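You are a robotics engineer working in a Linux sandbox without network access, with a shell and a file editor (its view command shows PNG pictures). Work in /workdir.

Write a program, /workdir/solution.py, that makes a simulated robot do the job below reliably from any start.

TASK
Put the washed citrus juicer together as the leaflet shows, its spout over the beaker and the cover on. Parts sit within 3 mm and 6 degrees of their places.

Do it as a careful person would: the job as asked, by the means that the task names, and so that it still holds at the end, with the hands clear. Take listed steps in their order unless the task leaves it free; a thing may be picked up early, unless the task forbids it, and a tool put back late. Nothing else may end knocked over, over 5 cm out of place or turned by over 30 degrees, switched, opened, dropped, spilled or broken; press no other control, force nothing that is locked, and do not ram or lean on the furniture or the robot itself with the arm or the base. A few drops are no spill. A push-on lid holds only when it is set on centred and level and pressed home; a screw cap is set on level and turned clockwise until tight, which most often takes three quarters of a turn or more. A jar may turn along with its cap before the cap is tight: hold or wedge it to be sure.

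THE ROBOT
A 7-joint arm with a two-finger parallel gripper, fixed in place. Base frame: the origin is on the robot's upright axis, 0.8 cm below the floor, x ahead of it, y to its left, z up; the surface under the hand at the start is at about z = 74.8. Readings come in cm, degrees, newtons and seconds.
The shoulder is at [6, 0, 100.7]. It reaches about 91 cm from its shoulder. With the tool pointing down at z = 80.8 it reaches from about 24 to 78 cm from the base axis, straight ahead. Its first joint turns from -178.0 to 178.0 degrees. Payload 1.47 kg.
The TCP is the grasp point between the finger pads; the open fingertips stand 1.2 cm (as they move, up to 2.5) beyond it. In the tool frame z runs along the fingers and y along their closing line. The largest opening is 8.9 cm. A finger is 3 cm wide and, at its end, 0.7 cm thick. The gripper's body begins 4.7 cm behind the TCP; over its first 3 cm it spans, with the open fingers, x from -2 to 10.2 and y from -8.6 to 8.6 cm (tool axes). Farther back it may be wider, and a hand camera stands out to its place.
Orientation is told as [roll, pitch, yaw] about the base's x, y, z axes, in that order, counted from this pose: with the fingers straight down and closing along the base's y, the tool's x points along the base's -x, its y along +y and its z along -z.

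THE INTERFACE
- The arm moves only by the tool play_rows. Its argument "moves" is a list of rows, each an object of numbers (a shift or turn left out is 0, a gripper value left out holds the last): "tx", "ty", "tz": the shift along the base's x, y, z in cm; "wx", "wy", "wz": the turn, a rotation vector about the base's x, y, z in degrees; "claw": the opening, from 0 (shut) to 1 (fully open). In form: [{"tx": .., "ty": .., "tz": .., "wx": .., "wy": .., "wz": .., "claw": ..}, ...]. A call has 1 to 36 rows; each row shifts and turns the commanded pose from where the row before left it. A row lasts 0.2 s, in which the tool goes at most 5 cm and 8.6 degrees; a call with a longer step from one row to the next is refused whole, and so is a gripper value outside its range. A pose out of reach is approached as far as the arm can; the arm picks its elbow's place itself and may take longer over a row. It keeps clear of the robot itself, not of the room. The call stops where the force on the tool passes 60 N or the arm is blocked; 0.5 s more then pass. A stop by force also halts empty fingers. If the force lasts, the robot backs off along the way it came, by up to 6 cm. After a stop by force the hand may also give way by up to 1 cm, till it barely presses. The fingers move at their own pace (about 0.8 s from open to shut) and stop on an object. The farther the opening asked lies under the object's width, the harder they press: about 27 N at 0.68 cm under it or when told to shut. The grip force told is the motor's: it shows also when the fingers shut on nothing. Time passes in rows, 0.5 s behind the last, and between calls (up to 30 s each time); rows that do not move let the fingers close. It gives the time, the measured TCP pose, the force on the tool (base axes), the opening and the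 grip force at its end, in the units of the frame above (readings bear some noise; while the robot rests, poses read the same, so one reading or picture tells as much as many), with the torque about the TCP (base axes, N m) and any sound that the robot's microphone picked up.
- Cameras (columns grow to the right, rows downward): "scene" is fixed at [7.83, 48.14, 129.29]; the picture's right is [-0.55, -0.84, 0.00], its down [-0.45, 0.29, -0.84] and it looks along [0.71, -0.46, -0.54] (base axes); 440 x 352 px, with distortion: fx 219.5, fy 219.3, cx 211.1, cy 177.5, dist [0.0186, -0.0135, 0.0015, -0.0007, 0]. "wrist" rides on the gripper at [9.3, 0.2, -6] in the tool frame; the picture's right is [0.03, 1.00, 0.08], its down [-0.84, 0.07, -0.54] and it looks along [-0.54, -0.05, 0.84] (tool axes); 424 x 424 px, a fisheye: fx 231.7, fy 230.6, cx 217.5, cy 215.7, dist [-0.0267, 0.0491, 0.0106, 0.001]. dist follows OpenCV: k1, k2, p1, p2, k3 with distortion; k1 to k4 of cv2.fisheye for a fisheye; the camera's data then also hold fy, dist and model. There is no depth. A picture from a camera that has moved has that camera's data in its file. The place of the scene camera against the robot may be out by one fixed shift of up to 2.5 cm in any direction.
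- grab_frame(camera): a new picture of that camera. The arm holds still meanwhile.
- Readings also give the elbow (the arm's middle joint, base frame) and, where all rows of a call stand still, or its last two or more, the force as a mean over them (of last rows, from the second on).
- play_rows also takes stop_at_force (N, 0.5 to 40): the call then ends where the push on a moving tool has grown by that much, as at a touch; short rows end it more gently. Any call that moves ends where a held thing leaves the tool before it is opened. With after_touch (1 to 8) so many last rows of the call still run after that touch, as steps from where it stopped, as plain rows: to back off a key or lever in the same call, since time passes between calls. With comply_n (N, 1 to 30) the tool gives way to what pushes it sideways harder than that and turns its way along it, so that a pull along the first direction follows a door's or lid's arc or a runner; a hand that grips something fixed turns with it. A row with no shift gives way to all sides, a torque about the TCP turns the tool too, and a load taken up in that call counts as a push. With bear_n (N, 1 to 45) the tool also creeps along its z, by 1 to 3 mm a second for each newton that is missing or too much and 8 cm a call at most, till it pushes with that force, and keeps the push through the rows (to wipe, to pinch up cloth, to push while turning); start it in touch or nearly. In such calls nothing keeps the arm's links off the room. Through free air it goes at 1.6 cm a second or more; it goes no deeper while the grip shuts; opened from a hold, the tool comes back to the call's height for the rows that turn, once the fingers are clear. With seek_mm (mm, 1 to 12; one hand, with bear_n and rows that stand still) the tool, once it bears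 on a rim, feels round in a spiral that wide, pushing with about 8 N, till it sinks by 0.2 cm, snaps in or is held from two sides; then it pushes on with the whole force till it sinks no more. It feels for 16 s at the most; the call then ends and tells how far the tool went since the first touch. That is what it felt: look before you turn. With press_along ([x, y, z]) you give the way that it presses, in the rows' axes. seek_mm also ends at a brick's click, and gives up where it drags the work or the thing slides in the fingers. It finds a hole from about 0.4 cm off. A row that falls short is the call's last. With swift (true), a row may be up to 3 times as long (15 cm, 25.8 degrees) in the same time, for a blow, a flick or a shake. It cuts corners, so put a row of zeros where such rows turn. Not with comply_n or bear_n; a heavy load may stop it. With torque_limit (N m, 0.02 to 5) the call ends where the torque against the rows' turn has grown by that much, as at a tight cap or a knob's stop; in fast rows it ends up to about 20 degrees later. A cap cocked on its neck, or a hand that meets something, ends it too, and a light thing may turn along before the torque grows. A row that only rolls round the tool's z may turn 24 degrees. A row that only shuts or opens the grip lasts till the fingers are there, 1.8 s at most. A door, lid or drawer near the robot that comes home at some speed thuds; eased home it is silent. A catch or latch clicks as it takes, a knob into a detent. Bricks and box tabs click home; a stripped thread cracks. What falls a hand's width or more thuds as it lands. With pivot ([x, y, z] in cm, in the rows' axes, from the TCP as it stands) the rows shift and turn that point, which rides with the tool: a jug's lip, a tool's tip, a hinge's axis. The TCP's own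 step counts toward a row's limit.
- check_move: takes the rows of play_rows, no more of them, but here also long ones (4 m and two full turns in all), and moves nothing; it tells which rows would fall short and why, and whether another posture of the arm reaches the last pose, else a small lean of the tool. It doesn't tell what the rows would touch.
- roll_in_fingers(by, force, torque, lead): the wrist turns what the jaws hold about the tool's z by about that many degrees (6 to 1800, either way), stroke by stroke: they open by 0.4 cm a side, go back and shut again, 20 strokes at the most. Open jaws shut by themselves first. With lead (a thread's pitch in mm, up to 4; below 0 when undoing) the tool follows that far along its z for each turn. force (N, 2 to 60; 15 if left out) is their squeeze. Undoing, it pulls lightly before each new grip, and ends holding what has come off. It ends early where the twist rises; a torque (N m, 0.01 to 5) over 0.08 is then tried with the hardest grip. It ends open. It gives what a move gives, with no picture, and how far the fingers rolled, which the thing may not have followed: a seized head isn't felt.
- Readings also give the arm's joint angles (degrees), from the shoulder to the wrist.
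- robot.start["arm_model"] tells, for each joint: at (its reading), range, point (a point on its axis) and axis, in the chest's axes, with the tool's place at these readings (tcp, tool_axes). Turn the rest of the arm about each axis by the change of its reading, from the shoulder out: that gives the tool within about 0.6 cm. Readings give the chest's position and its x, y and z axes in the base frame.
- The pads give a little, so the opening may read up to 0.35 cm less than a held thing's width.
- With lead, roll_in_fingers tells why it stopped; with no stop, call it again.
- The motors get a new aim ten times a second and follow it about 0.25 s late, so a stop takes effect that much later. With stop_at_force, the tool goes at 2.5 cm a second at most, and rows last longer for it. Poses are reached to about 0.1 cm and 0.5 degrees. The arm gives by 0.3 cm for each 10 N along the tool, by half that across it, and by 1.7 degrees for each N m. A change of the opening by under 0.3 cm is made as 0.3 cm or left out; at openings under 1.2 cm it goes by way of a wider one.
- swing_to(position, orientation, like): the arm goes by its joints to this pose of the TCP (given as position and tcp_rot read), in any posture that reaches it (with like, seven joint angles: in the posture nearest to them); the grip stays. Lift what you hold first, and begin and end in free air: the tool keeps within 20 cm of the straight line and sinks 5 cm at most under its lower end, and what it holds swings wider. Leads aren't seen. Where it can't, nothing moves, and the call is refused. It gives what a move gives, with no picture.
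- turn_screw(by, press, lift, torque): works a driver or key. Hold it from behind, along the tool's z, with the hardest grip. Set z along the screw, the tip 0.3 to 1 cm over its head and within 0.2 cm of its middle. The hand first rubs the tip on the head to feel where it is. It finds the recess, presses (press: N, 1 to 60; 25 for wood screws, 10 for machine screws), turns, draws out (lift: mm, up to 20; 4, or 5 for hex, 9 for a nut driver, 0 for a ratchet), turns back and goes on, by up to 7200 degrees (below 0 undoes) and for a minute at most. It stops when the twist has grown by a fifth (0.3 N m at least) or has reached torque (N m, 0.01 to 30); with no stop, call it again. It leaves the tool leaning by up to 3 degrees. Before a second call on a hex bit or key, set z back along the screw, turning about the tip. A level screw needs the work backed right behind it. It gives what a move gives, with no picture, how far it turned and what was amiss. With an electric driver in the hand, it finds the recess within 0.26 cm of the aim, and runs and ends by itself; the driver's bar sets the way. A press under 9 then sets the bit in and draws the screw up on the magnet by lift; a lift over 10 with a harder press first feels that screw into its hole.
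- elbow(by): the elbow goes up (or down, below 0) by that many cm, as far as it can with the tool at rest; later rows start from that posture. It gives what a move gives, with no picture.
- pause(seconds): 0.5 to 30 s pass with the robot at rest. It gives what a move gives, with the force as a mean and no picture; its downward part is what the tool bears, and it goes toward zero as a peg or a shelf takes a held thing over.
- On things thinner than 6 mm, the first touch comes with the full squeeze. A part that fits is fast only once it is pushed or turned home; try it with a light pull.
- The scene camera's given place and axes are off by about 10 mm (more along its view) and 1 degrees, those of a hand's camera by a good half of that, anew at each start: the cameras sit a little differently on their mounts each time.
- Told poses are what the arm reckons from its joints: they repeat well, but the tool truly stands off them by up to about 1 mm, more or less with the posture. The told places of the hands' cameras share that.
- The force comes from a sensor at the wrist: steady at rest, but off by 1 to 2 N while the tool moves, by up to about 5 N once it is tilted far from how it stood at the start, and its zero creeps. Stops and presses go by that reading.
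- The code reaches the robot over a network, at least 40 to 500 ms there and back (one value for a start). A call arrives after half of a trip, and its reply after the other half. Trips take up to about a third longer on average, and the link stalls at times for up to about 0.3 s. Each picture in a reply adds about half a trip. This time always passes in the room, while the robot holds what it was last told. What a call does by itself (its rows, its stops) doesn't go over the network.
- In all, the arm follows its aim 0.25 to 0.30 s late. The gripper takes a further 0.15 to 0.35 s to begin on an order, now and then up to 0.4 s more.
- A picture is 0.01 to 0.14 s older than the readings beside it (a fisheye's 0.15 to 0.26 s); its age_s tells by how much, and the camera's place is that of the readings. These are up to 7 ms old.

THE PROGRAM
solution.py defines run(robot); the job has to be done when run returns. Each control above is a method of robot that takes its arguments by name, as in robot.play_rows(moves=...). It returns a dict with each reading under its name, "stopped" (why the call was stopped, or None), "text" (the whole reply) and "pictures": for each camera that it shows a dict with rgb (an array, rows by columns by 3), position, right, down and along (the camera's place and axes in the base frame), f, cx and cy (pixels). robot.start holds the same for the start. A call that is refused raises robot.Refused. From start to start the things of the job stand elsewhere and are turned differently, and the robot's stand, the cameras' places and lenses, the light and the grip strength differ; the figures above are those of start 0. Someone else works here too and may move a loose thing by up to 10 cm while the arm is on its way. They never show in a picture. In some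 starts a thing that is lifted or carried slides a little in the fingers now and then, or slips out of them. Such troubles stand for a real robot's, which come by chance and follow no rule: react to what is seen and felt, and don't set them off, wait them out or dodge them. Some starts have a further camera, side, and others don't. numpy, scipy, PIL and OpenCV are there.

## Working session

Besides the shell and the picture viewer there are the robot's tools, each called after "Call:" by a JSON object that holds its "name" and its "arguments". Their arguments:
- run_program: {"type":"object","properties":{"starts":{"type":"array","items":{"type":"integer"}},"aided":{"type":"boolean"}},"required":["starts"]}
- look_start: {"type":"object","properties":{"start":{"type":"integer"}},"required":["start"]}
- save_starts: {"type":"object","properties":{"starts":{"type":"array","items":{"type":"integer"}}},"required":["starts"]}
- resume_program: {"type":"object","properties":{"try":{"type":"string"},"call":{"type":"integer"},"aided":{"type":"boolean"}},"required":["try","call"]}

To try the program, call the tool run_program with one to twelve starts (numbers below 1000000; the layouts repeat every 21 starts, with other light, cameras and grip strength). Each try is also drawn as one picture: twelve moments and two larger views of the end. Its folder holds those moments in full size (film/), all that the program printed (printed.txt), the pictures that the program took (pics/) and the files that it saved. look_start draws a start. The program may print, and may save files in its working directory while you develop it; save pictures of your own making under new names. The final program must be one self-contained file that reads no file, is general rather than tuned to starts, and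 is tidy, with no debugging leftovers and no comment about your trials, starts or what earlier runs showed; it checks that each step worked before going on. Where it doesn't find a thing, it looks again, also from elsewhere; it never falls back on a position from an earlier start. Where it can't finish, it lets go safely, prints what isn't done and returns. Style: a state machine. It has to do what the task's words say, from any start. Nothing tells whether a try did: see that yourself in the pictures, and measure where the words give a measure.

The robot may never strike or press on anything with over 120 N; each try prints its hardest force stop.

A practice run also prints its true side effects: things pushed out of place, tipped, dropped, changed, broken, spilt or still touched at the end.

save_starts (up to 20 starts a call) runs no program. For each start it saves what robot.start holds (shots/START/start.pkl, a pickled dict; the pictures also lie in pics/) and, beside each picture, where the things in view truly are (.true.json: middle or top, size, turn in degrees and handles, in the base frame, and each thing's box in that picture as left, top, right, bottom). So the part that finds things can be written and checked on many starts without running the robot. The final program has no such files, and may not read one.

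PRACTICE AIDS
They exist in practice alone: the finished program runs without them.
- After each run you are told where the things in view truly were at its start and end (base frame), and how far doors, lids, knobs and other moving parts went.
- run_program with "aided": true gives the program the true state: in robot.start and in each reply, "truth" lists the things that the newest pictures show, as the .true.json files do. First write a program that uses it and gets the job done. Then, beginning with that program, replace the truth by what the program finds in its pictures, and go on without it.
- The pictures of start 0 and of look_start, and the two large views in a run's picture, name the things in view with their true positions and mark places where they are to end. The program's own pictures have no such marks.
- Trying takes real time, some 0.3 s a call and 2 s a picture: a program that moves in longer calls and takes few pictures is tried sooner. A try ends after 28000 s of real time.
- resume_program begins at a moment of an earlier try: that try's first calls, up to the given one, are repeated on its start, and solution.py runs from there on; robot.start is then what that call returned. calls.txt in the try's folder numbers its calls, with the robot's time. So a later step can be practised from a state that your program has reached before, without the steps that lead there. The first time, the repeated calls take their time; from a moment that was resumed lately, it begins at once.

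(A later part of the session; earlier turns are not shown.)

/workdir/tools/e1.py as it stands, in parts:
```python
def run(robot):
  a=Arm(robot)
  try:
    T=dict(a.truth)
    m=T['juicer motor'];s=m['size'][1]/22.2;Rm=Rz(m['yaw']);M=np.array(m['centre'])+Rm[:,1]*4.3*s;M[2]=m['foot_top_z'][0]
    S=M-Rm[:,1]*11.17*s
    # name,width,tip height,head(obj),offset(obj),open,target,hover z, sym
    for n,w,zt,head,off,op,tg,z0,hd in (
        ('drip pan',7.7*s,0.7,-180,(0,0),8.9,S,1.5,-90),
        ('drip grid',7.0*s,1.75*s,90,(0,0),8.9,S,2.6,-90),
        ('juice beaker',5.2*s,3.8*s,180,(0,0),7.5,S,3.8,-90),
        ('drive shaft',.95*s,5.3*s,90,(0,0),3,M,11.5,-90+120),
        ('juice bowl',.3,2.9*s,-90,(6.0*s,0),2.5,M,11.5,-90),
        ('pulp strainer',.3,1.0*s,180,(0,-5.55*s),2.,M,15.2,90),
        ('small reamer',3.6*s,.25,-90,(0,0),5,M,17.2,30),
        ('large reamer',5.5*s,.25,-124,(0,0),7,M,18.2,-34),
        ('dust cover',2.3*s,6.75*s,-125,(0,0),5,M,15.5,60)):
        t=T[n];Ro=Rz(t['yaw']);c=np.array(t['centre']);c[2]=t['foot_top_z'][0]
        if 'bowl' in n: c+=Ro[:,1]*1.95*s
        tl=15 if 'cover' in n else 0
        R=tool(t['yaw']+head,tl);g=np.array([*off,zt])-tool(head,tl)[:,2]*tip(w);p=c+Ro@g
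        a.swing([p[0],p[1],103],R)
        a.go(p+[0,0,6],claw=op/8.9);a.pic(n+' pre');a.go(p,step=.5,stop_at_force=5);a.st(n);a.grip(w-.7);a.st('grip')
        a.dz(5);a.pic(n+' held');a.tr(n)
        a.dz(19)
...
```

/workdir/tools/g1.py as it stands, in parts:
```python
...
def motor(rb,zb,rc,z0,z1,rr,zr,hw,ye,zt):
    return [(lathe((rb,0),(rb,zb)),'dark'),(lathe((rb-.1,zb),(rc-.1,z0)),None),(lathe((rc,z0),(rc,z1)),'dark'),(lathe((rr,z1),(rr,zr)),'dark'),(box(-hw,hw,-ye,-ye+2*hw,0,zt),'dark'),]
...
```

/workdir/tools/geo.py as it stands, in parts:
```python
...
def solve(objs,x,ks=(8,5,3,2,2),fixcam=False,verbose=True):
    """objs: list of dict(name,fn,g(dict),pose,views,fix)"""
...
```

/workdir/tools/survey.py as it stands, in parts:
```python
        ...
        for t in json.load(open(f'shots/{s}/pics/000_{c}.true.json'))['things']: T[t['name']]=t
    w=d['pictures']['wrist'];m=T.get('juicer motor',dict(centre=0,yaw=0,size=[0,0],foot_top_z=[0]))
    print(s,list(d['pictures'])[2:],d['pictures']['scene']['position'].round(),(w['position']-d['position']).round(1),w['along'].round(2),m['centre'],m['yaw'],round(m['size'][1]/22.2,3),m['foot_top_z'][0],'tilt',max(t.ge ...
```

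View /workdir/v/a.png

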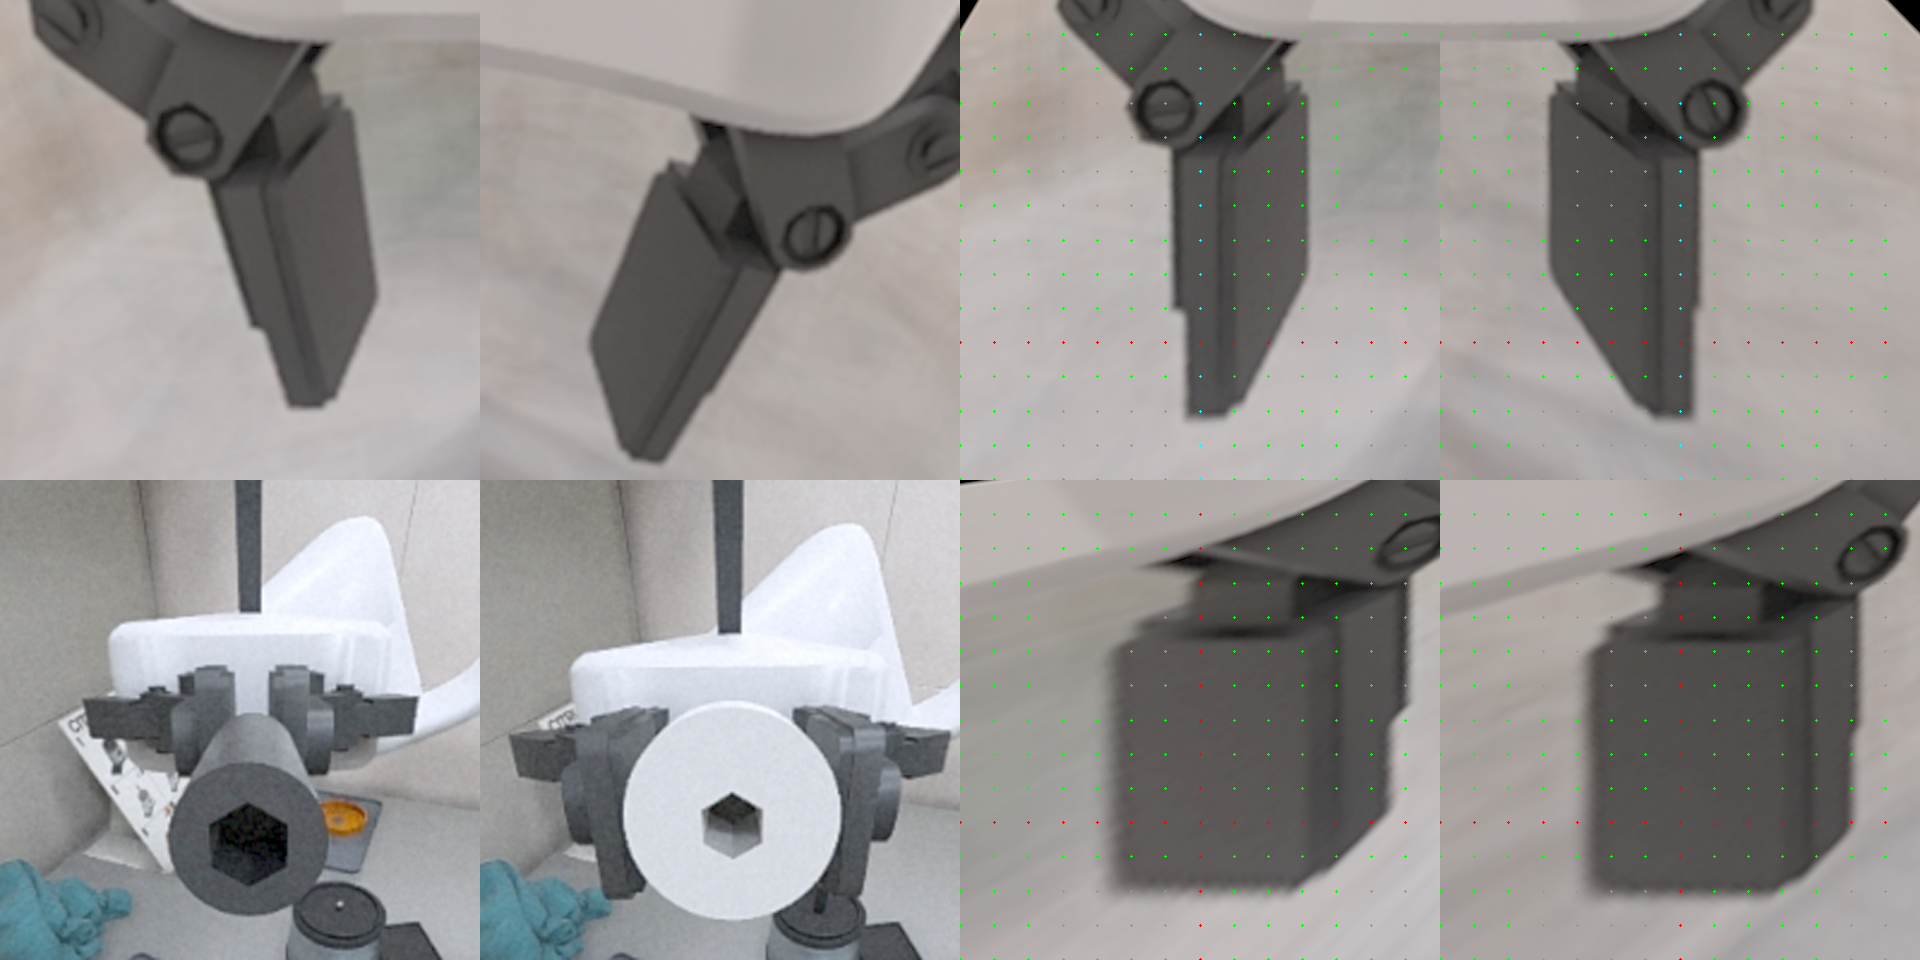

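```bash
mkdir -p /workdir/src; cd /workdir/src; cat > a_geometry.py <<'E'
"""Puts the citrus juicer together in the order of its leaflet.

The hand camera is calibrated on the motor and the fingers, and every part is found by fitting
the outline of its shape to the pictures.  A state machine (class Job) then takes each part
through: look, grasp, carry, seat by touch, let go, check.

Lengths are in cm, angles in degrees, forces in N; poses are 4 x 4 matrices in the base frame.
"""
from dataclasses import dataclass
from functools import cached_property, lru_cache
from itertools import product

import cv2
import numpy as np
from numpy.linalg import inv, norm
from scipy.ndimage import gaussian_filter1d, maximum_filter
from scipy.spatial import ConvexHull
from scipy.spatial.transform import Rotation

# ---------------------------------------------------------------------------------------------
# Geometry
# ---------------------------------------------------------------------------------------------

X, Y, Z = np.eye(3)


def shift(x=0.0, y=0.0, z=0.0):
    pose = np.eye(4)
    pose[:3, 3] = x, y, z
    return pose


def turn(rotation_vector):
    pose = np.eye(4)
    pose[:3, :3] = Rotation.from_rotvec(rotation_vector, degrees=True).as_matrix()
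    return pose


def motion(six):
    """The pose made of a shift (first three numbers) and a rotation vector (last three)."""
    return shift(*six[:3]) @ turn(six[3:6])


def rotation_vector(pose):
    return Rotation.from_matrix(pose[:3, :3]).as_rotvec(degrees=True)


def origin(pose):
    return pose[:3, 3].copy()


def transform(pose, points):
    return np.asarray(points) @ pose[:3, :3].T + pose[:3, 3]


def about(point, change):
    """A change of pose along the base's axes, made about a point."""
    return shift(*point) @ change @ shift(*-np.asarray(point))


def wrap(angle, period=360.0):
    return (angle + period / 2) % period - period / 2


def bearing(vector):
    return np.degrees(np.arctan2(vector[1], vector[0]))


def direction(angle):
    return np.array([np.cos(np.radians(angle)), np.sin(np.radians(angle)), 0.0])


def unit(vectors):
    return vectors / (norm(vectors, axis=-1, keepdims=True) + 1e-12)


def yaw(pose):
    """The heading of a pose's x axis, read from its y axis so that it holds at any pitch."""
    return wrap(bearing(pose[:3, 1]) - 90)


def lean(pose):
    return np.degrees(np.arccos(np.clip(pose[2, 2], -1, 1)))


def tool_axes(heading, tilt=0.0):
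    """Fingers down, the camera's side toward `heading` and raised by `tilt`."""
    return turn(Z * (heading + 180)) @ turn(Y * (tilt + 180))


def span(reach, step):
    """Evenly spaced values from -reach to reach, with zero among them."""
    count = int(round(reach / step))
    return np.arange(-count, count + 1) * step


E
cat > b_shapes.py <<'E'
# ---------------------------------------------------------------------------------------------
# Shapes, at nominal size: origin in the middle of the foot, z up, tongue and spout toward -y
# ---------------------------------------------------------------------------------------------

DARK, LIGHT, ORANGE, HOLE, EITHER, EDGY, BUSY = ("dark", "light", "orange", "hole", "either",
                                                 "edgy", "busy")


def lathe(*profile, sides=48):
    """The corners of a body turned from (radius, height) pairs; one of them lies toward y."""
    angle = np.pi / 2 + np.arange(sides) * 2 * np.pi / sides
    return np.vstack([np.c_[r * np.cos(angle), r * np.sin(angle), np.full(sides, z)]
                      for r, z in profile])


def box(xs, ys, zs):
    return np.array(list(product(xs, ys, zs)), float)


class Solid:
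    """A convex piece of a thing, or a flat mark on its upper side.

    The tone tells how it stands out from what lies around it; with none it only hides things.
    """

    def __init__(self, corners, tone=None):
        self.corners, self.tone = corners, tone
        self.flat = np.ptp(corners[:, 2]) < 1e-6

    @cached_property
    def faces(self):
        return np.unique(ConvexHull(self.corners).equations.round(4), axis=0)

    def distance(self, points):
        return (points @ self.faces[:, :3].T + self.faces[:, 3]).max(axis=1)

    def entry(self, eye, points, margin=0.0):
        """Where the rays from the eye (0) through the points (1) enter; infinite if they miss."""
        rate = (points - eye) @ self.faces[:, :3].T + 1e-9
        at = (margin - self.faces[:, :3] @ eye - self.faces[:, 3]) / rate
        enter = np.where(rate < 0, at, 0).max(axis=1)
        return np.where(enter < np.where(rate > 0, at, np.inf).min(axis=1), enter, np.inf)

    def silhouette(self, eye, spacing=0.013):
        """Points on the outline, `spacing` radians apart, and the outward normals there."""
        rays = self.corners - eye
        ahead = unit(rays.mean(axis=0))
        if (unit(rays) @ ahead).min() < 0.2 or (self.flat and ahead[2] > -0.2):
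            return np.empty((0, 3)), np.empty((0, 3))
        right = unit(np.cross(ahead, [0.3, 0.5, 0.81]))
        flat = np.c_[rays @ right, rays @ np.cross(ahead, right)] / (rays @ ahead)[:, None]
        start = ConvexHull(flat).vertices
        end = np.roll(start, -1)
        length = norm(flat[end] - flat[start], axis=1)
        run = np.r_[0, np.cumsum(length)]
        at = np.arange(spacing / 2, run[-1], spacing)
        side = np.searchsorted(run, at) - 1
        along = (self.corners[end] - self.corners[start])[side]
        points = self.corners[start[side]] + along * ((at - run[side]) / length[side])[:, None]
        return points, unit(np.cross(along, points - eye))


@dataclass
class Shape:
    solids: list
    period: float = 0.0     # the turn after which it looks the same; 0 for a round thing
    rings: tuple = ()       # for the wide search: a tone, then (height, inner, outer radius)s

    @cached_property
    def corners(self):
        return np.vstack([solid.corners for solid in self.solids])

    @cached_property
    def height(self):
        return self.corners[:, 2].max()

    @cached_property
    def radius(self):
        return norm(self.corners[:, :2], axis=1).max()


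SHAFT_FLATS = 0.95          # the width of the shaft's hexagonal tip

SHAPES = {
    "motor": Shape([Solid(lathe((6.8, 0), (6.8, 0.85)), DARK),
                    Solid(lathe((6.65, 0.85), (5.9, 8.75))),
                    Solid(lathe((6.05, 8.75), (6.05, 9.75)), DARK),
                    Solid(lathe((5.3, 9.75), (5.3, 10.45)), DARK),
                    Solid(lathe((0.45, 10.45), (0.45, 11.2), sides=6)),
                    Solid(box((-4.32, 4.32), (-15.42, -6.9), (0, 1.25)), DARK),
                    Solid(box((-4.25, 4.25), (-6.9, -5), (0, 0.65)), DARK)],
                   360, (DARK, (8.75, 5.0, 7.1), (9.75, 5.0, 7.1))),
    "drip pan": Shape([Solid(box((-3.82, 3.82), (-3.82, 3.82), (0.03, 1.65)), DARK)],
                      90, (DARK, (0, 3.3, 5.8), (1.7, 3.3, 5.8))),
    "drip grid": Shape([Solid(box((-3.47, 3.47), (-3.3, 3.3), (0, 1.25)))]
                       + [Solid(box((3.22 * s, 3.47 * s), (-1.1, 1.1), (1.25, 2.63)))
                          for s in (-1, 1)]
                       + [Solid(box((-3.17, 3.17), (y - 0.11, y + 0.11), (1.3,)), DARK)
                          for y in np.linspace(-2.4, 2.4, 6)]
                       + [Solid(box((-3.47, 3.47), (-3.25, 3.25), (1.3,)), EITHER)],
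                       180, (BUSY, (1.3, 1.8, 5.8))),
    "juice beaker": Shape([Solid(lathe((2.25, 0), (2.63, 5.85)), EITHER),
                           Solid(lathe((2.5, 5.87)), DARK)],
                          0, (EDGY, (5.85, 2.55, 3.5))),
    "drive shaft": Shape([Solid(lathe((0.84, 0), (0.84, 4.7), (0.55, 4.95), sides=24), DARK),
                          Solid(lathe((0.51, 4.95), (0.51, 6.6), (0.38, 6.77), sides=12), DARK)],
                         0, (DARK, (0.3, 0.3, 1.5), (1.7, 0.3, 1.5), (3.1, 0.3, 1.5),
                             (4.5, 0.3, 1.5), (6.5, 0, 1.2))),
    "juice bowl": Shape([Solid(lathe((6.15, 0.75), (6.15, 4.9)), LIGHT),
                         Solid(lathe((4.85, 0), (4.85, 0.75), sides=24)),
                         Solid(np.vstack([box((-0.75, 0.75), (-6,), (1.0, 1.9)),
                                          box((-0.75, 0.75), (-10,), (0.1, 1.0))]), LIGHT),
                         Solid(lathe((0.97, 2.5), sides=24), DARK)],
                        360, (LIGHT, (0.75, 5.6, 6.8), (4.9, 5.6, 6.8))),
    "pulp strainer": Shape([Solid(lathe((5.68, 0), (5.7, 1.78)), ORANGE),
                            Solid(lathe((1.34, 0.25), sides=24), HOLE)],
                           0, (ORANGE, (0, 5.0, 6.5), (1.8, 5.0, 6.5))),
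    "small reamer": Shape([Solid(lathe((1.79, 0), (1.79, 1.0), sides=36), LIGHT),
                           Solid(lathe((1.48, 1.0), (1.18, 2.0), (0.7, 2.85), (0.05, 3.37),
                                       sides=18), LIGHT)],
                          0, (LIGHT, (0, 1.2, 2.4), (1.0, 1.2, 2.4), (2.9, 0, 1.4))),
    "large reamer": Shape([Solid(lathe((2.73, 0), (2.73, 0.85), (2.3, 2.2), (1.7, 3.4),
                                       (0.85, 4.4), (0.05, 4.88), sides=32), ORANGE)],
                          0, (ORANGE, (0, 2.1, 3.4), (0.85, 2.1, 3.4), (3.4, 1.0, 2.4))),
    "dust cover": Shape([Solid(lathe((1.15, 6.5), (1.15, 8.0), sides=24), DARK),
                         Solid(lathe((6.05, 0.8), (6.05, 3.0), (3.2, 6.45)), EITHER),
                         Solid(lathe((6.72, 0), (6.72, 0.8)), EITHER)],
                        0, (DARK, (6.5, 0.6, 1.8), (8.0, 0.6, 1.8))),
}

FULL_OPENING = 8.9


def fingertip(opening):
    """How far the fingertips stand beyond the TCP; they swing on links of 5.5 cm."""
    return np.sqrt(5.5 ** 2 - (opening / 2 - 0.9) ** 2) - 3.0


@lru_cache(maxsize=None)
def hand_shape(opening):
    """The fingers, their links and the gripper's body, in the tool frame."""
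    inner, tip = opening / 2, fingertip(opening)
    solids = [Solid(box((-2.1, 2.1), (-5.6, 5.6), (-14, -4.2)))]
    for s in (-1, 1):
        pad, back = s * inner, s * (inner + 0.72)
        solids += [Solid(np.vstack([box((-1.42, 1.42), (pad,), (tip - 3.6, tip - 0.15)),
                                    box((-1.58, 1.58), (pad + s * 0.22, back),
                                        (tip - 3.6, tip - 0.05))]), DARK),
                   Solid(box((-1.6, 1.6), (pad + s * 0.4, pad + s * 0.95), (tip - 5, tip - 1.5))),
                   Solid(np.vstack([box((-1.6, 1.6), (pad, pad + s * 1.7), (tip - 3.8,)),
                                    box((-1.6, 1.6), (pad - s * 0.5, pad + s * 4.5), (tip - 6.2,)),
                                    box((-1.6, 1.6), (s * 1.5, pad + s * 4.5), (-7,))]))]
    return Shape(solids)


@lru_cache(maxsize=None)
def hand_points(opening):
    """Points on the lower and outer side of the hand, with its camera and wrist."""
    inner, tip = opening / 2, fingertip(opening)
    edge = [(0, 0), (0.75, 0), (0.95, 1.6), (1.0, 2.8), (1.7, 3.9), (2.3, 4.4), (3, 5),
            (3.6, 5.6), (4.2, 6.2), (4.2, 7.5)]
    fingers = [(x, s * (inner + out), tip - up)
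               for x in span(1.6, 0.8) for s in (-1, 1) for out, up in edge]
    return np.vstack([fingers, box(span(2, 1), span(5, 1), (-4.7,)),
                      box((-3, 3), span(5, 1), (-8,)), box((-3.8, 3.8), span(4, 1), (-11,)),
                      box(9.5 + span(2, 1), span(3, 1), (-4.7,)), box((12.5,), span(3, 1), (-8,)),
                      lathe((4.5, -15), (5, -20), (6, -26), sides=12)])


@dataclass(eq=False)
class Thing:
    shape: Shape
    pose: np.ndarray
    scale: float = 1.0

    @property
    def frame(self):
        """From the shape's nominal measures to the base frame."""
        return self.pose @ np.diag([self.scale] * 3 + [1.0])

    @property
    def corners(self):
        return transform(self.frame, self.shape.corners)

    @property
    def middle(self):
        return transform(self.frame, Z * self.shape.height / 2)

    @property
    def size(self):
        """The radius of a ball about the middle that holds the thing."""
        return self.scale * np.hypot(self.shape.radius, self.shape.height / 2)

    def at(self, pose):
        return Thing(self.shape, pose, self.scale)

    def distance(self, points):
        """How far the nearest of the points is from the thing, up to 3 cm."""
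        near = transform(inv(self.frame), points[norm(points - self.middle, axis=1) < self.size + 3])
        return min(solid.distance(near).min(initial=3.0)
                   for solid in self.shape.solids if not solid.flat)


E
cat > c_vision.py <<'E'
# ---------------------------------------------------------------------------------------------
# Vision
# ---------------------------------------------------------------------------------------------

def sample(image, pixels, outside=0.0):
    """The image's values at a two-dimensional array of pixel positions."""
    return cv2.remap(image, pixels.astype(np.float32), None, cv2.INTER_LINEAR,
                     borderMode=cv2.BORDER_CONSTANT, borderValue=outside)


class View:
    """A picture with its camera; `hand` is the gripper that the camera rides on, if any."""

    def __init__(self, picture, hand=None, mount=np.zeros(6)):
        self.rgb, self.hand = np.asarray(picture["rgb"], np.float32), hand
        self.focus = np.array([picture["f"], picture.get("fy", picture["f"])])
        self.centre = np.array([picture["cx"], picture["cy"]])
        self.fisheye = picture.get("model") == "fisheye"
        self.distortion = np.r_[picture.get("dist", ()), np.zeros(5)][:5]
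        left, _, right = np.linalg.svd(np.c_[picture["right"], picture["down"], picture["along"]])
        self.told = shift(*picture["position"])
        self.told[:3, :3] = left @ right
        self.set_mount(mount)

    def set_mount(self, mount):
        """Corrects the told place of a hand camera by a motion in the tool frame."""
        self.pose = self.told
        if self.hand:
            self.pose = self.hand.pose @ motion(mount) @ inv(self.hand.pose) @ self.told
        self.eye = origin(self.pose)

    def project(self, points):
        x, y, z = np.moveaxis((points - self.eye) @ self.pose[:3, :3], -1, 0)
        k, radius = self.distortion, np.hypot(x, y) + 1e-9
        if self.fisheye:
            angle = np.arctan2(radius, z)
            spread = angle * np.polyval([k[3], k[2], k[1], k[0], 1], np.minimum(angle, 1.4) ** 2)
        else:
            slope = radius / np.maximum(z, 0.1 * radius)
            spread = slope * np.polyval([k[4], k[1], k[0], 1], np.minimum(slope, 1.4) ** 2)
        return np.stack([x, y], -1) * (spread / radius)[..., None] * self.focus + self.centre

    @cached_property
    def usable(self):
        """1 where the picture shows the room or the hand, 0 at its border and black corners."""
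        rows, columns = np.indices(self.rgb.shape[:2])
        off_axis = norm((np.stack([columns, rows], -1) - self.centre) / self.focus, axis=-1)
        return np.pad((off_axis < (1.06 if self.fisheye else 2))[4:-4, 4:-4], 4).astype(np.float32)

    @cached_property
    def beside_hand(self):
        """As `usable`, and 0 on the hand too."""
        mask = self.usable.copy()
        for solid in self.hand.shape.solids if self.hand else ():
            rim = solid.silhouette(transform(inv(self.hand.pose), self.eye))[0]
            if len(rim):
                cv2.fillPoly(mask, [self.project(transform(self.hand.pose, rim)).astype(np.int32)], 0)
        return cv2.erode(mask, np.ones((7, 7)))

    @cached_property
    def light(self):
        return self.rgb.mean(axis=2) + 20

    @cached_property
    def orange(self):
        return self.rgb[..., 0] - self.rgb[..., 2]

    def channel(self, tone):
        """An image in which things of that tone are higher than what surrounds them."""
        image = self.orange if tone in (ORANGE, HOLE) else self.light
        return -image if tone in (DARK, HOLE) else image

    def relative(self, tone, blur):
        """As `channel`, but blurred and free of the exposure."""
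        if tone in (EDGY, BUSY):
            edges = np.hypot(*np.gradient(self.relative(LIGHT, 0.7)))
            return 0.4 * cv2.GaussianBlur(np.log(edges + 0.02), (0, 0), 3 if tone == BUSY else blur)
        light = cv2.GaussianBlur(self.light, (0, 0), blur)
        if tone in (ORANGE, HOLE):
            return 0.5 * cv2.GaussianBlur(self.channel(tone), (0, 0), blur) / light
        return -np.log(light) if tone == DARK else np.log(light)


@dataclass
class Outline:
    """The visible outline of a thing in one view; points and normals in the shape's frame."""
    points: np.ndarray
    normals: np.ndarray
    tones: np.ndarray
    share: float            # how much of the whole outline this is


def outline(thing, view, others=(), aloft=False):
    """Leaves out what is hidden, and edges in front of the same tone.

    A light thing is sure to be lighter than its surroundings only on the tray, not `aloft`.
    """
    frame = thing.frame
    eye = transform(inv(frame), view.eye)
    pieces = [(solid, *solid.silhouette(eye)) for solid in thing.shape.solids if solid.tone]
    points, normals = (np.vstack([piece[i] for piece in pieces]) for i in (1, 2))
    counts = [len(piece[1]) for piece in pieces]
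    owner = np.repeat([id(piece[0]) for piece in pieces], counts)
    tones = np.repeat([piece[0].tone for piece in pieces], counts)
    mark = np.repeat([piece[0].flat for piece in pieces], counts)
    beside = points + normals * 0.011 * norm(points - eye, axis=1, keepdims=True)
    keep = np.ones(len(points), bool)
    for solid in thing.shape.solids:
        if not solid.flat:
            hidden = (solid.entry(eye, points, -0.03) < 0.99) & ~(mark & (solid.distance(points) < 0))
            merged = (tones == solid.tone) & np.isfinite(solid.entry(eye, beside))
            keep &= ~(hidden | merged) | (owner == id(solid))
    whole = max(keep.sum(), 1)
    if keep.any():
        keep &= sample(view.usable, view.project(transform(frame, points))[None])[0] > 0.99
    sight = unit(thing.middle - view.eye)
    in_line = [other for other in others
               if norm(np.cross(other.middle - view.eye, sight)) < other.size + 2 * thing.size]
    for other in in_line + ([view.hand] if view.hand and thing is not view.hand else []):
        into = inv(other.frame) @ frame
        for solid in other.shape.solids:
            if not solid.flat:
                entry = solid.entry(transform(into, eye), transform(into, points[keep]), 0.12)
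                keep[keep] = (entry > 1) & (np.isinf(entry) | (tones[keep] != solid.tone))
    if aloft:
        tones = np.where(tones == LIGHT, EITHER, tones)
    return Outline(points[keep], normals[keep], tones[keep], keep.sum() / whole)


class Edges:
    """The edges of a view that lie within `window` pixels of an outline."""

    def __init__(self, thing, view, line, window):
        self.view, self.points = view, line.points
        pixels = view.project(transform(thing.frame, line.points))
        self.normals = unit(view.project(transform(thing.frame, line.points + 0.02 * line.normals))
                            - pixels)
        steps = span(window + 1, 0.25)
        across = pixels[:, None] + self.normals[:, None] * steps[:, None]
        along = (self.normals[:, ::-1] * [1, -1])[:, None]
        slope = np.zeros(across.shape[:2])
        for tone in set(line.tones):
            rows, image = line.tones == tone, view.channel(tone)
            profile = np.mean([sample(image, (across + k * along)[rows]) for k in span(1.5, 0.75)], 0)
            fall = -4 * gaussian_filter1d(profile, 2.4, axis=1, order=1, mode="nearest")
            slope[rows] = abs(fall) if tone == EITHER else fall
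        best = (slope * np.exp(-0.5 * (steps / window) ** 2))[:, 3:-3].argmax(axis=1) + 3
        before, peak, after = (slope[np.arange(len(best)), best + k] for k in (-1, 0, 1))
        bend = np.minimum(before - 2 * peak + after, -1e-6)
        self.offsets = steps[best] + np.clip((before - after) / (8 * bend), -1, 1)
        self.pixels = pixels + self.normals * self.offsets[:, None]
        contrast = peak / sample(view.light, self.pixels[None], 255)[0]
        self.strength = np.clip((contrast - 0.012) / 0.035, 0, 1)

    def misfit(self, frame):
        return ((self.view.project(transform(frame, self.points)) - self.pixels) * self.normals).sum(1)


def find_edges(thing, views, window, others=(), aloft=False):
    lines = [(view, outline(thing, view, others, aloft)) for view in views]
    return [Edges(thing, view, line, window) for view, line in lines if len(line.points) > 5]


def support(thing, views, others=(), aloft=False):
    """How well the pictures bear out that the thing is there, from 0 to 1."""
    found = find_edges(thing, views, 3, others, aloft)
    agreeing = sum((edges.strength * np.exp(-(edges.offsets / 1.5) ** 4)).sum() for edges in found)
    return agreeing / (sum(len(edges.points) for edges in found) + 10)


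def refine(values, spread, measure, windows):
    """Robust Gauss-Newton steps on values expected within `spread` of zero; 0 holds one fixed.

    measure(values, window) gives the edges' strengths and a function for their misfit.
    """
    free = np.flatnonzero(spread)
    prior = np.diag(1 / np.asarray(spread, float)[free] ** 2)
    for window in windows:
        strength, misfit = measure(values, window)
        if len(strength) < 10:
            break
        error = misfit(values)
        slopes = np.array([misfit(values + 1e-3 * np.eye(len(values))[i]) - error for i in free]) / 1e-3
        weighted = slopes * strength / (1 + (error / (0.3 * window)) ** 2)
        values[free] -= np.linalg.solve(weighted @ slopes.T + prior,
                                        weighted @ error + prior @ values[free])
    return values


def fit(thing, views, spread, others=(), aloft=False, axes=None, windows=(5, 3, 2, 2)):
    """Moves the thing onto its edges, by about `spread` (shifts, turns) along and about `axes`."""
    axes = shift(*origin(thing.pose)) if axes is None else axes

    def moved(values):
        return thing.at(axes @ motion(values) @ inv(axes) @ thing.pose)

    def measure(values, window):
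        found = find_edges(moved(values), views, window, others, aloft)
        return (np.concatenate([[]] + [edges.strength for edges in found]),
                lambda trial: np.concatenate([edges.misfit(moved(trial).frame) for edges in found]))

    return moved(refine(np.zeros(6), spread, measure, windows))


def calibrate(motor, views, mount, windows):
    """Fits the motor's pose and size and the camera's mount, with the fingers as a gauge."""
    def changed(values):
        for view in views:
            view.set_mount(values[:6])
        return Thing(motor.shape, motor.pose @ motion(values[6:12]), motor.scale + values[12])

    def measure(values, window):
        found = find_edges(changed(values), views, window)
        fingers = [edges for view in views for edges in find_edges(view.hand, [view], window)]

        def misfit(trial):
            frame = changed(trial).frame
            return np.concatenate([edges.misfit(frame) for edges in found]
                                  + [edges.misfit(edges.view.hand.pose) for edges in fingers])
        return np.concatenate([[]] + [edges.strength for edges in found + fingers]), misfit

    spread = [0.6] * 6 + [2, 2, 2, 0, 0, 10, 0.05]
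    values = refine(np.r_[mount, np.zeros(7)], spread, measure, windows)
    return changed(values), values[:6]


def scan(thing, views, poses, shifts, step, others=(), aloft=False):
    """The best match among the given poses, each tried with all the shifts (`step` apart)."""
    images, best, best_score = {}, thing, -np.inf
    for pose in poses:
        trial, total, count = thing.at(pose), np.zeros(len(shifts)), 10
        for view in views:
            line = outline(trial, view, others, aloft)
            thin = slice(None, None, 1 + len(line.points) // 120)
            points, tones = transform(trial.frame, line.points[thin]), line.tones[thin]
            gap = max(1.0, 0.6 * step * view.focus[0] / norm(thing.middle - view.eye))
            out = gap * unit(view.project(points + 0.02 * line.normals[thin] @ pose[:3, :3].T)
                             - view.project(points))
            for tone in set(tones):
                if (view, tone) not in images:
                    images[view, tone] = view.relative(tone, 0.6 * gap)
                rows, image = tones == tone, images[view, tone]
                pixels = view.project(points[rows] + shifts[:, None])
                drop = np.nan_to_num(sample(image, pixels - out[rows], np.nan)
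                                     - sample(image, pixels + out[rows], np.nan))
                total += np.tanh((abs(drop) - 0.04 if tone == EITHER else drop) / 0.25).sum(axis=1)
            count += len(points)
        if total.max() / count > best_score:
            best, best_score = thing.at(shift(*shifts[total.argmax()]) @ pose), total.max() / count
    return best


def ring_peaks(rings, scale, views, floor, middle, reach, cell, count, allowed):
    """The likeliest places, within `reach` of `middle`, of a thing that shows these rings."""
    tone, *slices = rings
    slices = np.array(slices) * scale
    border = int(slices[:, 2].max() / cell) + 2
    steps = span(reach + border * cell, cell)
    plane = np.stack(np.meshgrid(middle[0] + steps, middle[1] + steps, [floor], indexing="ij"), -1)[:, :, 0]

    def shifted(array, offset=(0, 0)):
        i, j = border + np.round(np.asarray(offset[:2]) / cell).astype(int)
        return array[i:i + len(steps) - 2 * border, j:j + len(steps) - 2 * border]

    places = shifted(plane)
    total, weight = np.zeros(places.shape[:2]), np.full(places.shape[:2], 8.0)
    for view in views:
        image = np.where(view.beside_hand > 0, view.relative(tone, 0.8), np.float32("nan"))
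        maps = [sample(image, view.project(plane + Z * z), np.nan) for z in slices[:, 0]]
        height = view.eye[2] - floor
        for way in map(direction, np.arange(0, 360, 22.5)):
            ahead = ((places - view.eye) @ way).astype(np.float32)
            shadows = [(ahead + np.float32((inner + outer) / 2)) * np.float32(height / (height - z))
                       for z, inner, outer in slices]
            longest = np.max(shadows, axis=0)
            for (_, inner, outer), level, shadow in zip(slices, maps, shadows):
                drop = shifted(level, way * inner) - shifted(level, way * outer)
                on_outline = (shadow > longest - 0.4) & np.isfinite(drop)
                total += np.where(on_outline, np.tanh(drop / 0.35), 0)
                weight += on_outline
    score = np.where(allowed(places), total / weight, 0)
    peaks = (score == maximum_filter(score, int(3 / cell))) & (score > 0.08)
    return places[peaks][np.argsort(-score[peaks])[:count]]


def home_in(thing, views, reach, step, others=(), turns=None, rise=0.1):
    """Scans about a thing's rough place, at all `turns` about its upright, and fits it."""
    period = thing.shape.period
    if turns is None:
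        turns = np.arange(0, period or 1, 7.5)
    poses = [about(origin(thing.pose), turn(Z * angle)) @ thing.pose for angle in turns]
    thing = scan(thing, views, poses, box(span(reach, step), span(reach, step), [0]), step, others)
    return fit(thing, views, [1, 1, rise, 0, 0, 10 if len(turns) > 1 else 0], others)


E
cat > ../tools/lib.py <<'E'
import sys,pickle,json,glob,time
sys.path.insert(0,'/workdir/tools')
src=''.join(open(f).read() for f in sorted(glob.glob('/workdir/src/[a-z]_*.py')))
open('/workdir/tools/sol.py','w').write(src.rstrip()+'\n')
from sol import *
np.set_printoptions(suppress=True,precision=2,linewidth=200)
def tcp(pos,rot):
    T=shift(*pos);T[:3,:3]=Rotation.from_euler('xyz',rot,degrees=True).as_matrix()@np.diag([-1.,1,-1]);return T
def true_thing(t,s):
    n=t['name'].replace('juicer ','');sh=SHAPES[n]
    T=shift(t['centre'][0],t['centre'][1],t['foot_top_z'][0])@turn(Z*t['yaw'])@shift(0,s*{'motor':4.3,'juice bowl':1.92}.get(n,0))
    return Thing(sh,T,s)
def mkview(e,mount=np.zeros(6)):
    return View(e['pic'],Thing(hand_shape(round(e['grip'],2)),tcp(e['pos'],e['rot'])) if e['cam']=='wrist' else None,mount)
def load(n): return pickle.load(open(glob.glob(f'/workdir/runs/{n}*/log.pkl')[0],'rb'))
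def overlay(v,things,sc=1.5,others=(),aloft=False,text='',g=.7,crop=None,N=None):
    im=(255*(v.rgb[:,:,::-1]/255.)**g).astype(np.uint8)
    o=np.zeros(2);size=(int(im.shape[1]*sc),int(im.shape[0]*sc))
    if crop is not None:
        uv=v.project(crop.corners);lo=np.maximum(uv.min(0),0);hi=np.minimum(uv.max(0),424);w=max((hi-lo).max()*1.25,40);o=(lo+hi)/2-w/2;sc=N/w;size=(N,N)
    im=cv2.warpAffine(im,np.array([[sc,0,-o[0]*sc],[0,sc,-o[1]*sc]]),size,flags=cv2.INTER_CUBIC)
    for t in things:
        for e in find_edges(t,[v],3,[x for x in others if x is not t],aloft):
            for p,w,off in zip((v.project(transform(t.frame,e.points))-o)*sc,e.strength,e.offsets):
                cv2.circle(im,(int(round(p[0])),int(round(p[1]))),1 if sc>1.2 else 0,(0,255,0) if w>.5 and abs(off)<1.3 else (0,0,255),-1)
    if v.hand: im=im[::-1,::-1].copy()
    cv2.putText(im,text,(4,16),0,.5,(0,255,255),1);return im
def sheet(ims,nc,fn='/workdir/v/a.png'):
    ims=list(ims);h=max(i.shape[0] for i in ims);w=max(i.shape[1] for i in ims)
    ims=[cv2.copyMakeBorder(i,0,h-i.shape[0],0,w-i.shape[1],0) for i in ims]
    while len(ims)%nc: ims.append(ims[0]*0)
    cv2.imwrite(fn,np.vstack([np.hstack(ims[i:i+nc]) for i in range(0,len(ims),nc)]))
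E
cat > ../tools/t1.py <<'E'
from lib import *
for s in list(range(20))+list(range(21,41)):
    d=pickle.load(open(f'shots/{s}/start.pkl','rb'))
    T={t['name']:t for c in d['pictures'] for t in json.load(open(f'shots/{s}/pics/000_{c}.true.json'))['things']}
    m=T['juicer motor'];tm=true_thing(m,m['size'][1]/22.2)
    out=[];t0=time.time()
    for cam in ('scene','wrist'):
        v=mkview(dict(pic=d['pictures'][cam],cam=cam,pos=d['position'],rot=d['tcp_rot'],grip=d['grip_width']))
        def allowed(p): r=norm(p[...,:2]-[6,0],axis=-1);return (r>28)&(r<80)&(p[...,0]>10)
        P=ring_peaks(SHAPES['motor'].rings,1.03,[v],74.3,(30,0),75,.7,4,allowed)
        res=[]
        for p in P:
            t=home_in(Thing(SHAPES['motor'],shift(*p),1.03),[v],1.5,.5,turns=np.arange(0,360,15),rise=2)
            res.append((round(float(support(t,[v])),2),round(float(norm((origin(t.pose)-origin(tm.pose))[:2])),1),round(wrap(yaw(t.pose)-yaw(tm.pose)))))
        out.append(sorted(res,reverse=True)[:2])
    print(s,*out,round(time.time()-t0,1))
E
cd ..; python3 tools/t1.py
```

```text
0 [(0.82, 2.1, 0), (0.28, 41.6, -87)] [(0.81, 0.9, 0), (0.28, 33.9, -59)] 0.7
1 [(0.66, 1.5, 1), (0.42, 17.2, -102)] [(0.8, 1.9, 0), (0.32, 27.2, -147)] 0.7
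2 [(0.8, 0.1, 1), (0.44, 53.9, 0)] [(0.76, 0.9, -1), (0.26, 49.3, 133)] 0.7
3 [(0.84, 1.3, 0), (0.38, 51.4, -76)] [(0.61, 0.4, 0), (0.52, 0.6, -1)] 0.7
4 [(0.79, 1.6, 157), (0.39, 47.2, 144)] [(0.82, 2.4, 2), (0.49, 20.6, 68)] 0.6
5 [(0.72, 0.7, -143), (0.32, 44.7, -176)] [(0.82, 0.5, 1), (0.33, 29.8, -141)] 0.7
6 [(0.76, 1.9, 14), (0.43, 34.5, 90)] [(0.81, 1.4, 0), (0.38, 48.0, 134)] 0.7
7 [(0.8, 3.9, 0), (0.32, 34.0, 58)] [(0.81, 1.1, 0), (0.33, 19.8, 51)] 0.7
8 [(0.49, 0.9, 2), (0.3, 16.3, -6)] [(0.75, 0.7, -22), (0.33, 22.5, 144)] 0.7
9 [(0.78, 2.6, 2), (0.41, 11.8, -167)] [(0.77, 1.8, 10), (0.28, 54.3, 44)] 0.7
10 [(0.79, 1.0, 0), (0.3, 58.0, -101)] [(0.84, 0.5, 0), (0.37, 50.2, -12)] 0.7
11 [(0.81, 3.4, -3), (0.36, 38.9, 112)] [(0.65, 0.9, 156), (0.43, 27.8, 92)] 0.7
12 [(0.77, 0.7, -2), (0.33, 24.4, -162)] [(0.76, 0.2, 143), (0.29, 21.6, -102)] 0.7
13 [(0.74, 2.5, 1), (0.37, 58.0, -138)] [(0.79, 0.9, -1), (0.31, 34.0, 175)] 0.7
14 [(0.77, 2.2, 1), (0.47, 14.9, 49)] [(0.82, 0.7, 1), (0.41, 26.6, -38)] 0.7
15 [(0.83, 1.3, 0), (0.37, 33.3, 119)] [(0.77, 1.4, -136), (0.25, 6.3, -155)] 0.7
16 [(0.64, 3.9, -1), (0.39, 31.0, -6)] [(0.8, 0.6, -1), (0.39, 26.4, 104)] 0.7
17 [(0.8, 2.9, -1), (0.31, 61.8, -107)] [(0.37, 44.2, 55), (0.34, 13.7, 131)] 0.7
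18 [(0.81, 3.9, 1), (0.33, 39.5, -76)] [(0.84, 2.8, 0), (0.36, 44.2, 180)] 0.7
19 [(0.83, 1.0, -1), (0.37, 50.8, -127)] [(0.81, 1.0, 0), (0.27, 38.5, -145)] 0.7
21 [(0.81, 2.4, -1), (0.33, 57.1, -89)] [(0.65, 1.2, -129), (0.35, 42.4, 81)] 0.7
22 [(0.82, 0.5, 2), (0.41, 30.6, 123)] [(0.79, 2.4, 1), (0.57, 26.4, 46)] 0.7
23 [(0.76, 3.1, 2), (0.28, 53.6, -106)] [(0.77, 1.0, -1), (0.3, 49.7, 102)] 0.7
24 [(0.71, 0.9, -1), (0.38, 24.9, -136)] [(0.83, 0.3, 0), (0.27, 2.3, 134)] 0.8
25 [(0.71, 4.4, -172), (0.3, 37.2, 20)] [(0.76, 1.6, -169), (0.43, 17.8, 157)] 0.7
26 [(0.68, 2.8, -146), (0.42, 7.8, -158)] [(0.85, 1.5, 0), (0.32, 28.5, -54)] 0.7
27 [(0.79, 4.2, 0), (0.33, 41.3, -75)] [(0.81, 0.9, 1), (0.26, 23.9, 75)] 0.7
28 [(0.82, 2.8, -1), (0.38, 32.2, 4)] [(0.83, 2.0, -1), (0.28, 25.7, -85)] 0.8
29 [(0.76, 1.3, 1), (0.39, 20.8, 99)] [(0.77, 1.0, 23), (0.33, 19.7, 42)] 0.8
30 [(0.79, 2.1, 0), (0.37, 23.5, 118)] [(0.87, 1.2, 1), (0.31, 26.9, -30)] 0.8
31 [(0.76, 2.2, -1), (0.43, 34.7, 55)] [(0.73, 1.5, 46), (0.3, 57.7, 168)] 0.8
32 [(0.76, 2.0, 68), (0.34, 51.6, -31)] [(0.54, 0.7, 141), (0.32, 49.7, -122)] 0.9
33 [(0.66, 1.7, 103), (0.44, 28.2, -131)] [(0.72, 0.3, 158), (0.29, 21.9, -114)] 0.9
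34 [(0.53, 27.1, -17), (0.52, 3.0, 0)] [(0.74, 1.1, -19), (0.24, 42.8, 29)] 0.8
35 [(0.75, 1.6, 2), (0.41, 15.8, -110)] [(0.75, 0.9, -41), (0.26, 22.7, -22)] 0.8
36 [(0.82, 1.2, 0), (0.43, 28.7, 102)] [(0.69, 0.8, 162), (0.32, 27.7, 15)] 0.8
37 [(0.79, 0.4, -2), (0.35, 60.7, -5)] [(0.79, 1.8, -1), (0.29, 43.4, 161)] 0.8
38 [(0.79, 0.6, -2), (0.32, 64.6, -151)] [(0.85, 0.8, -1), (0.3, 32.8, 60)] 0.8
39 [(0.81, 3.9, -1), (0.23, 68.5, -106)] [(0.6, 0.2, -133), (0.29, 33.5, -15)] 0.8
40 [(0.82, 0.7, -1), (0.38, 26.1, -146)] [(0.83, 0.3, 0), (0.37, 22.1, -73)] 0.7
```

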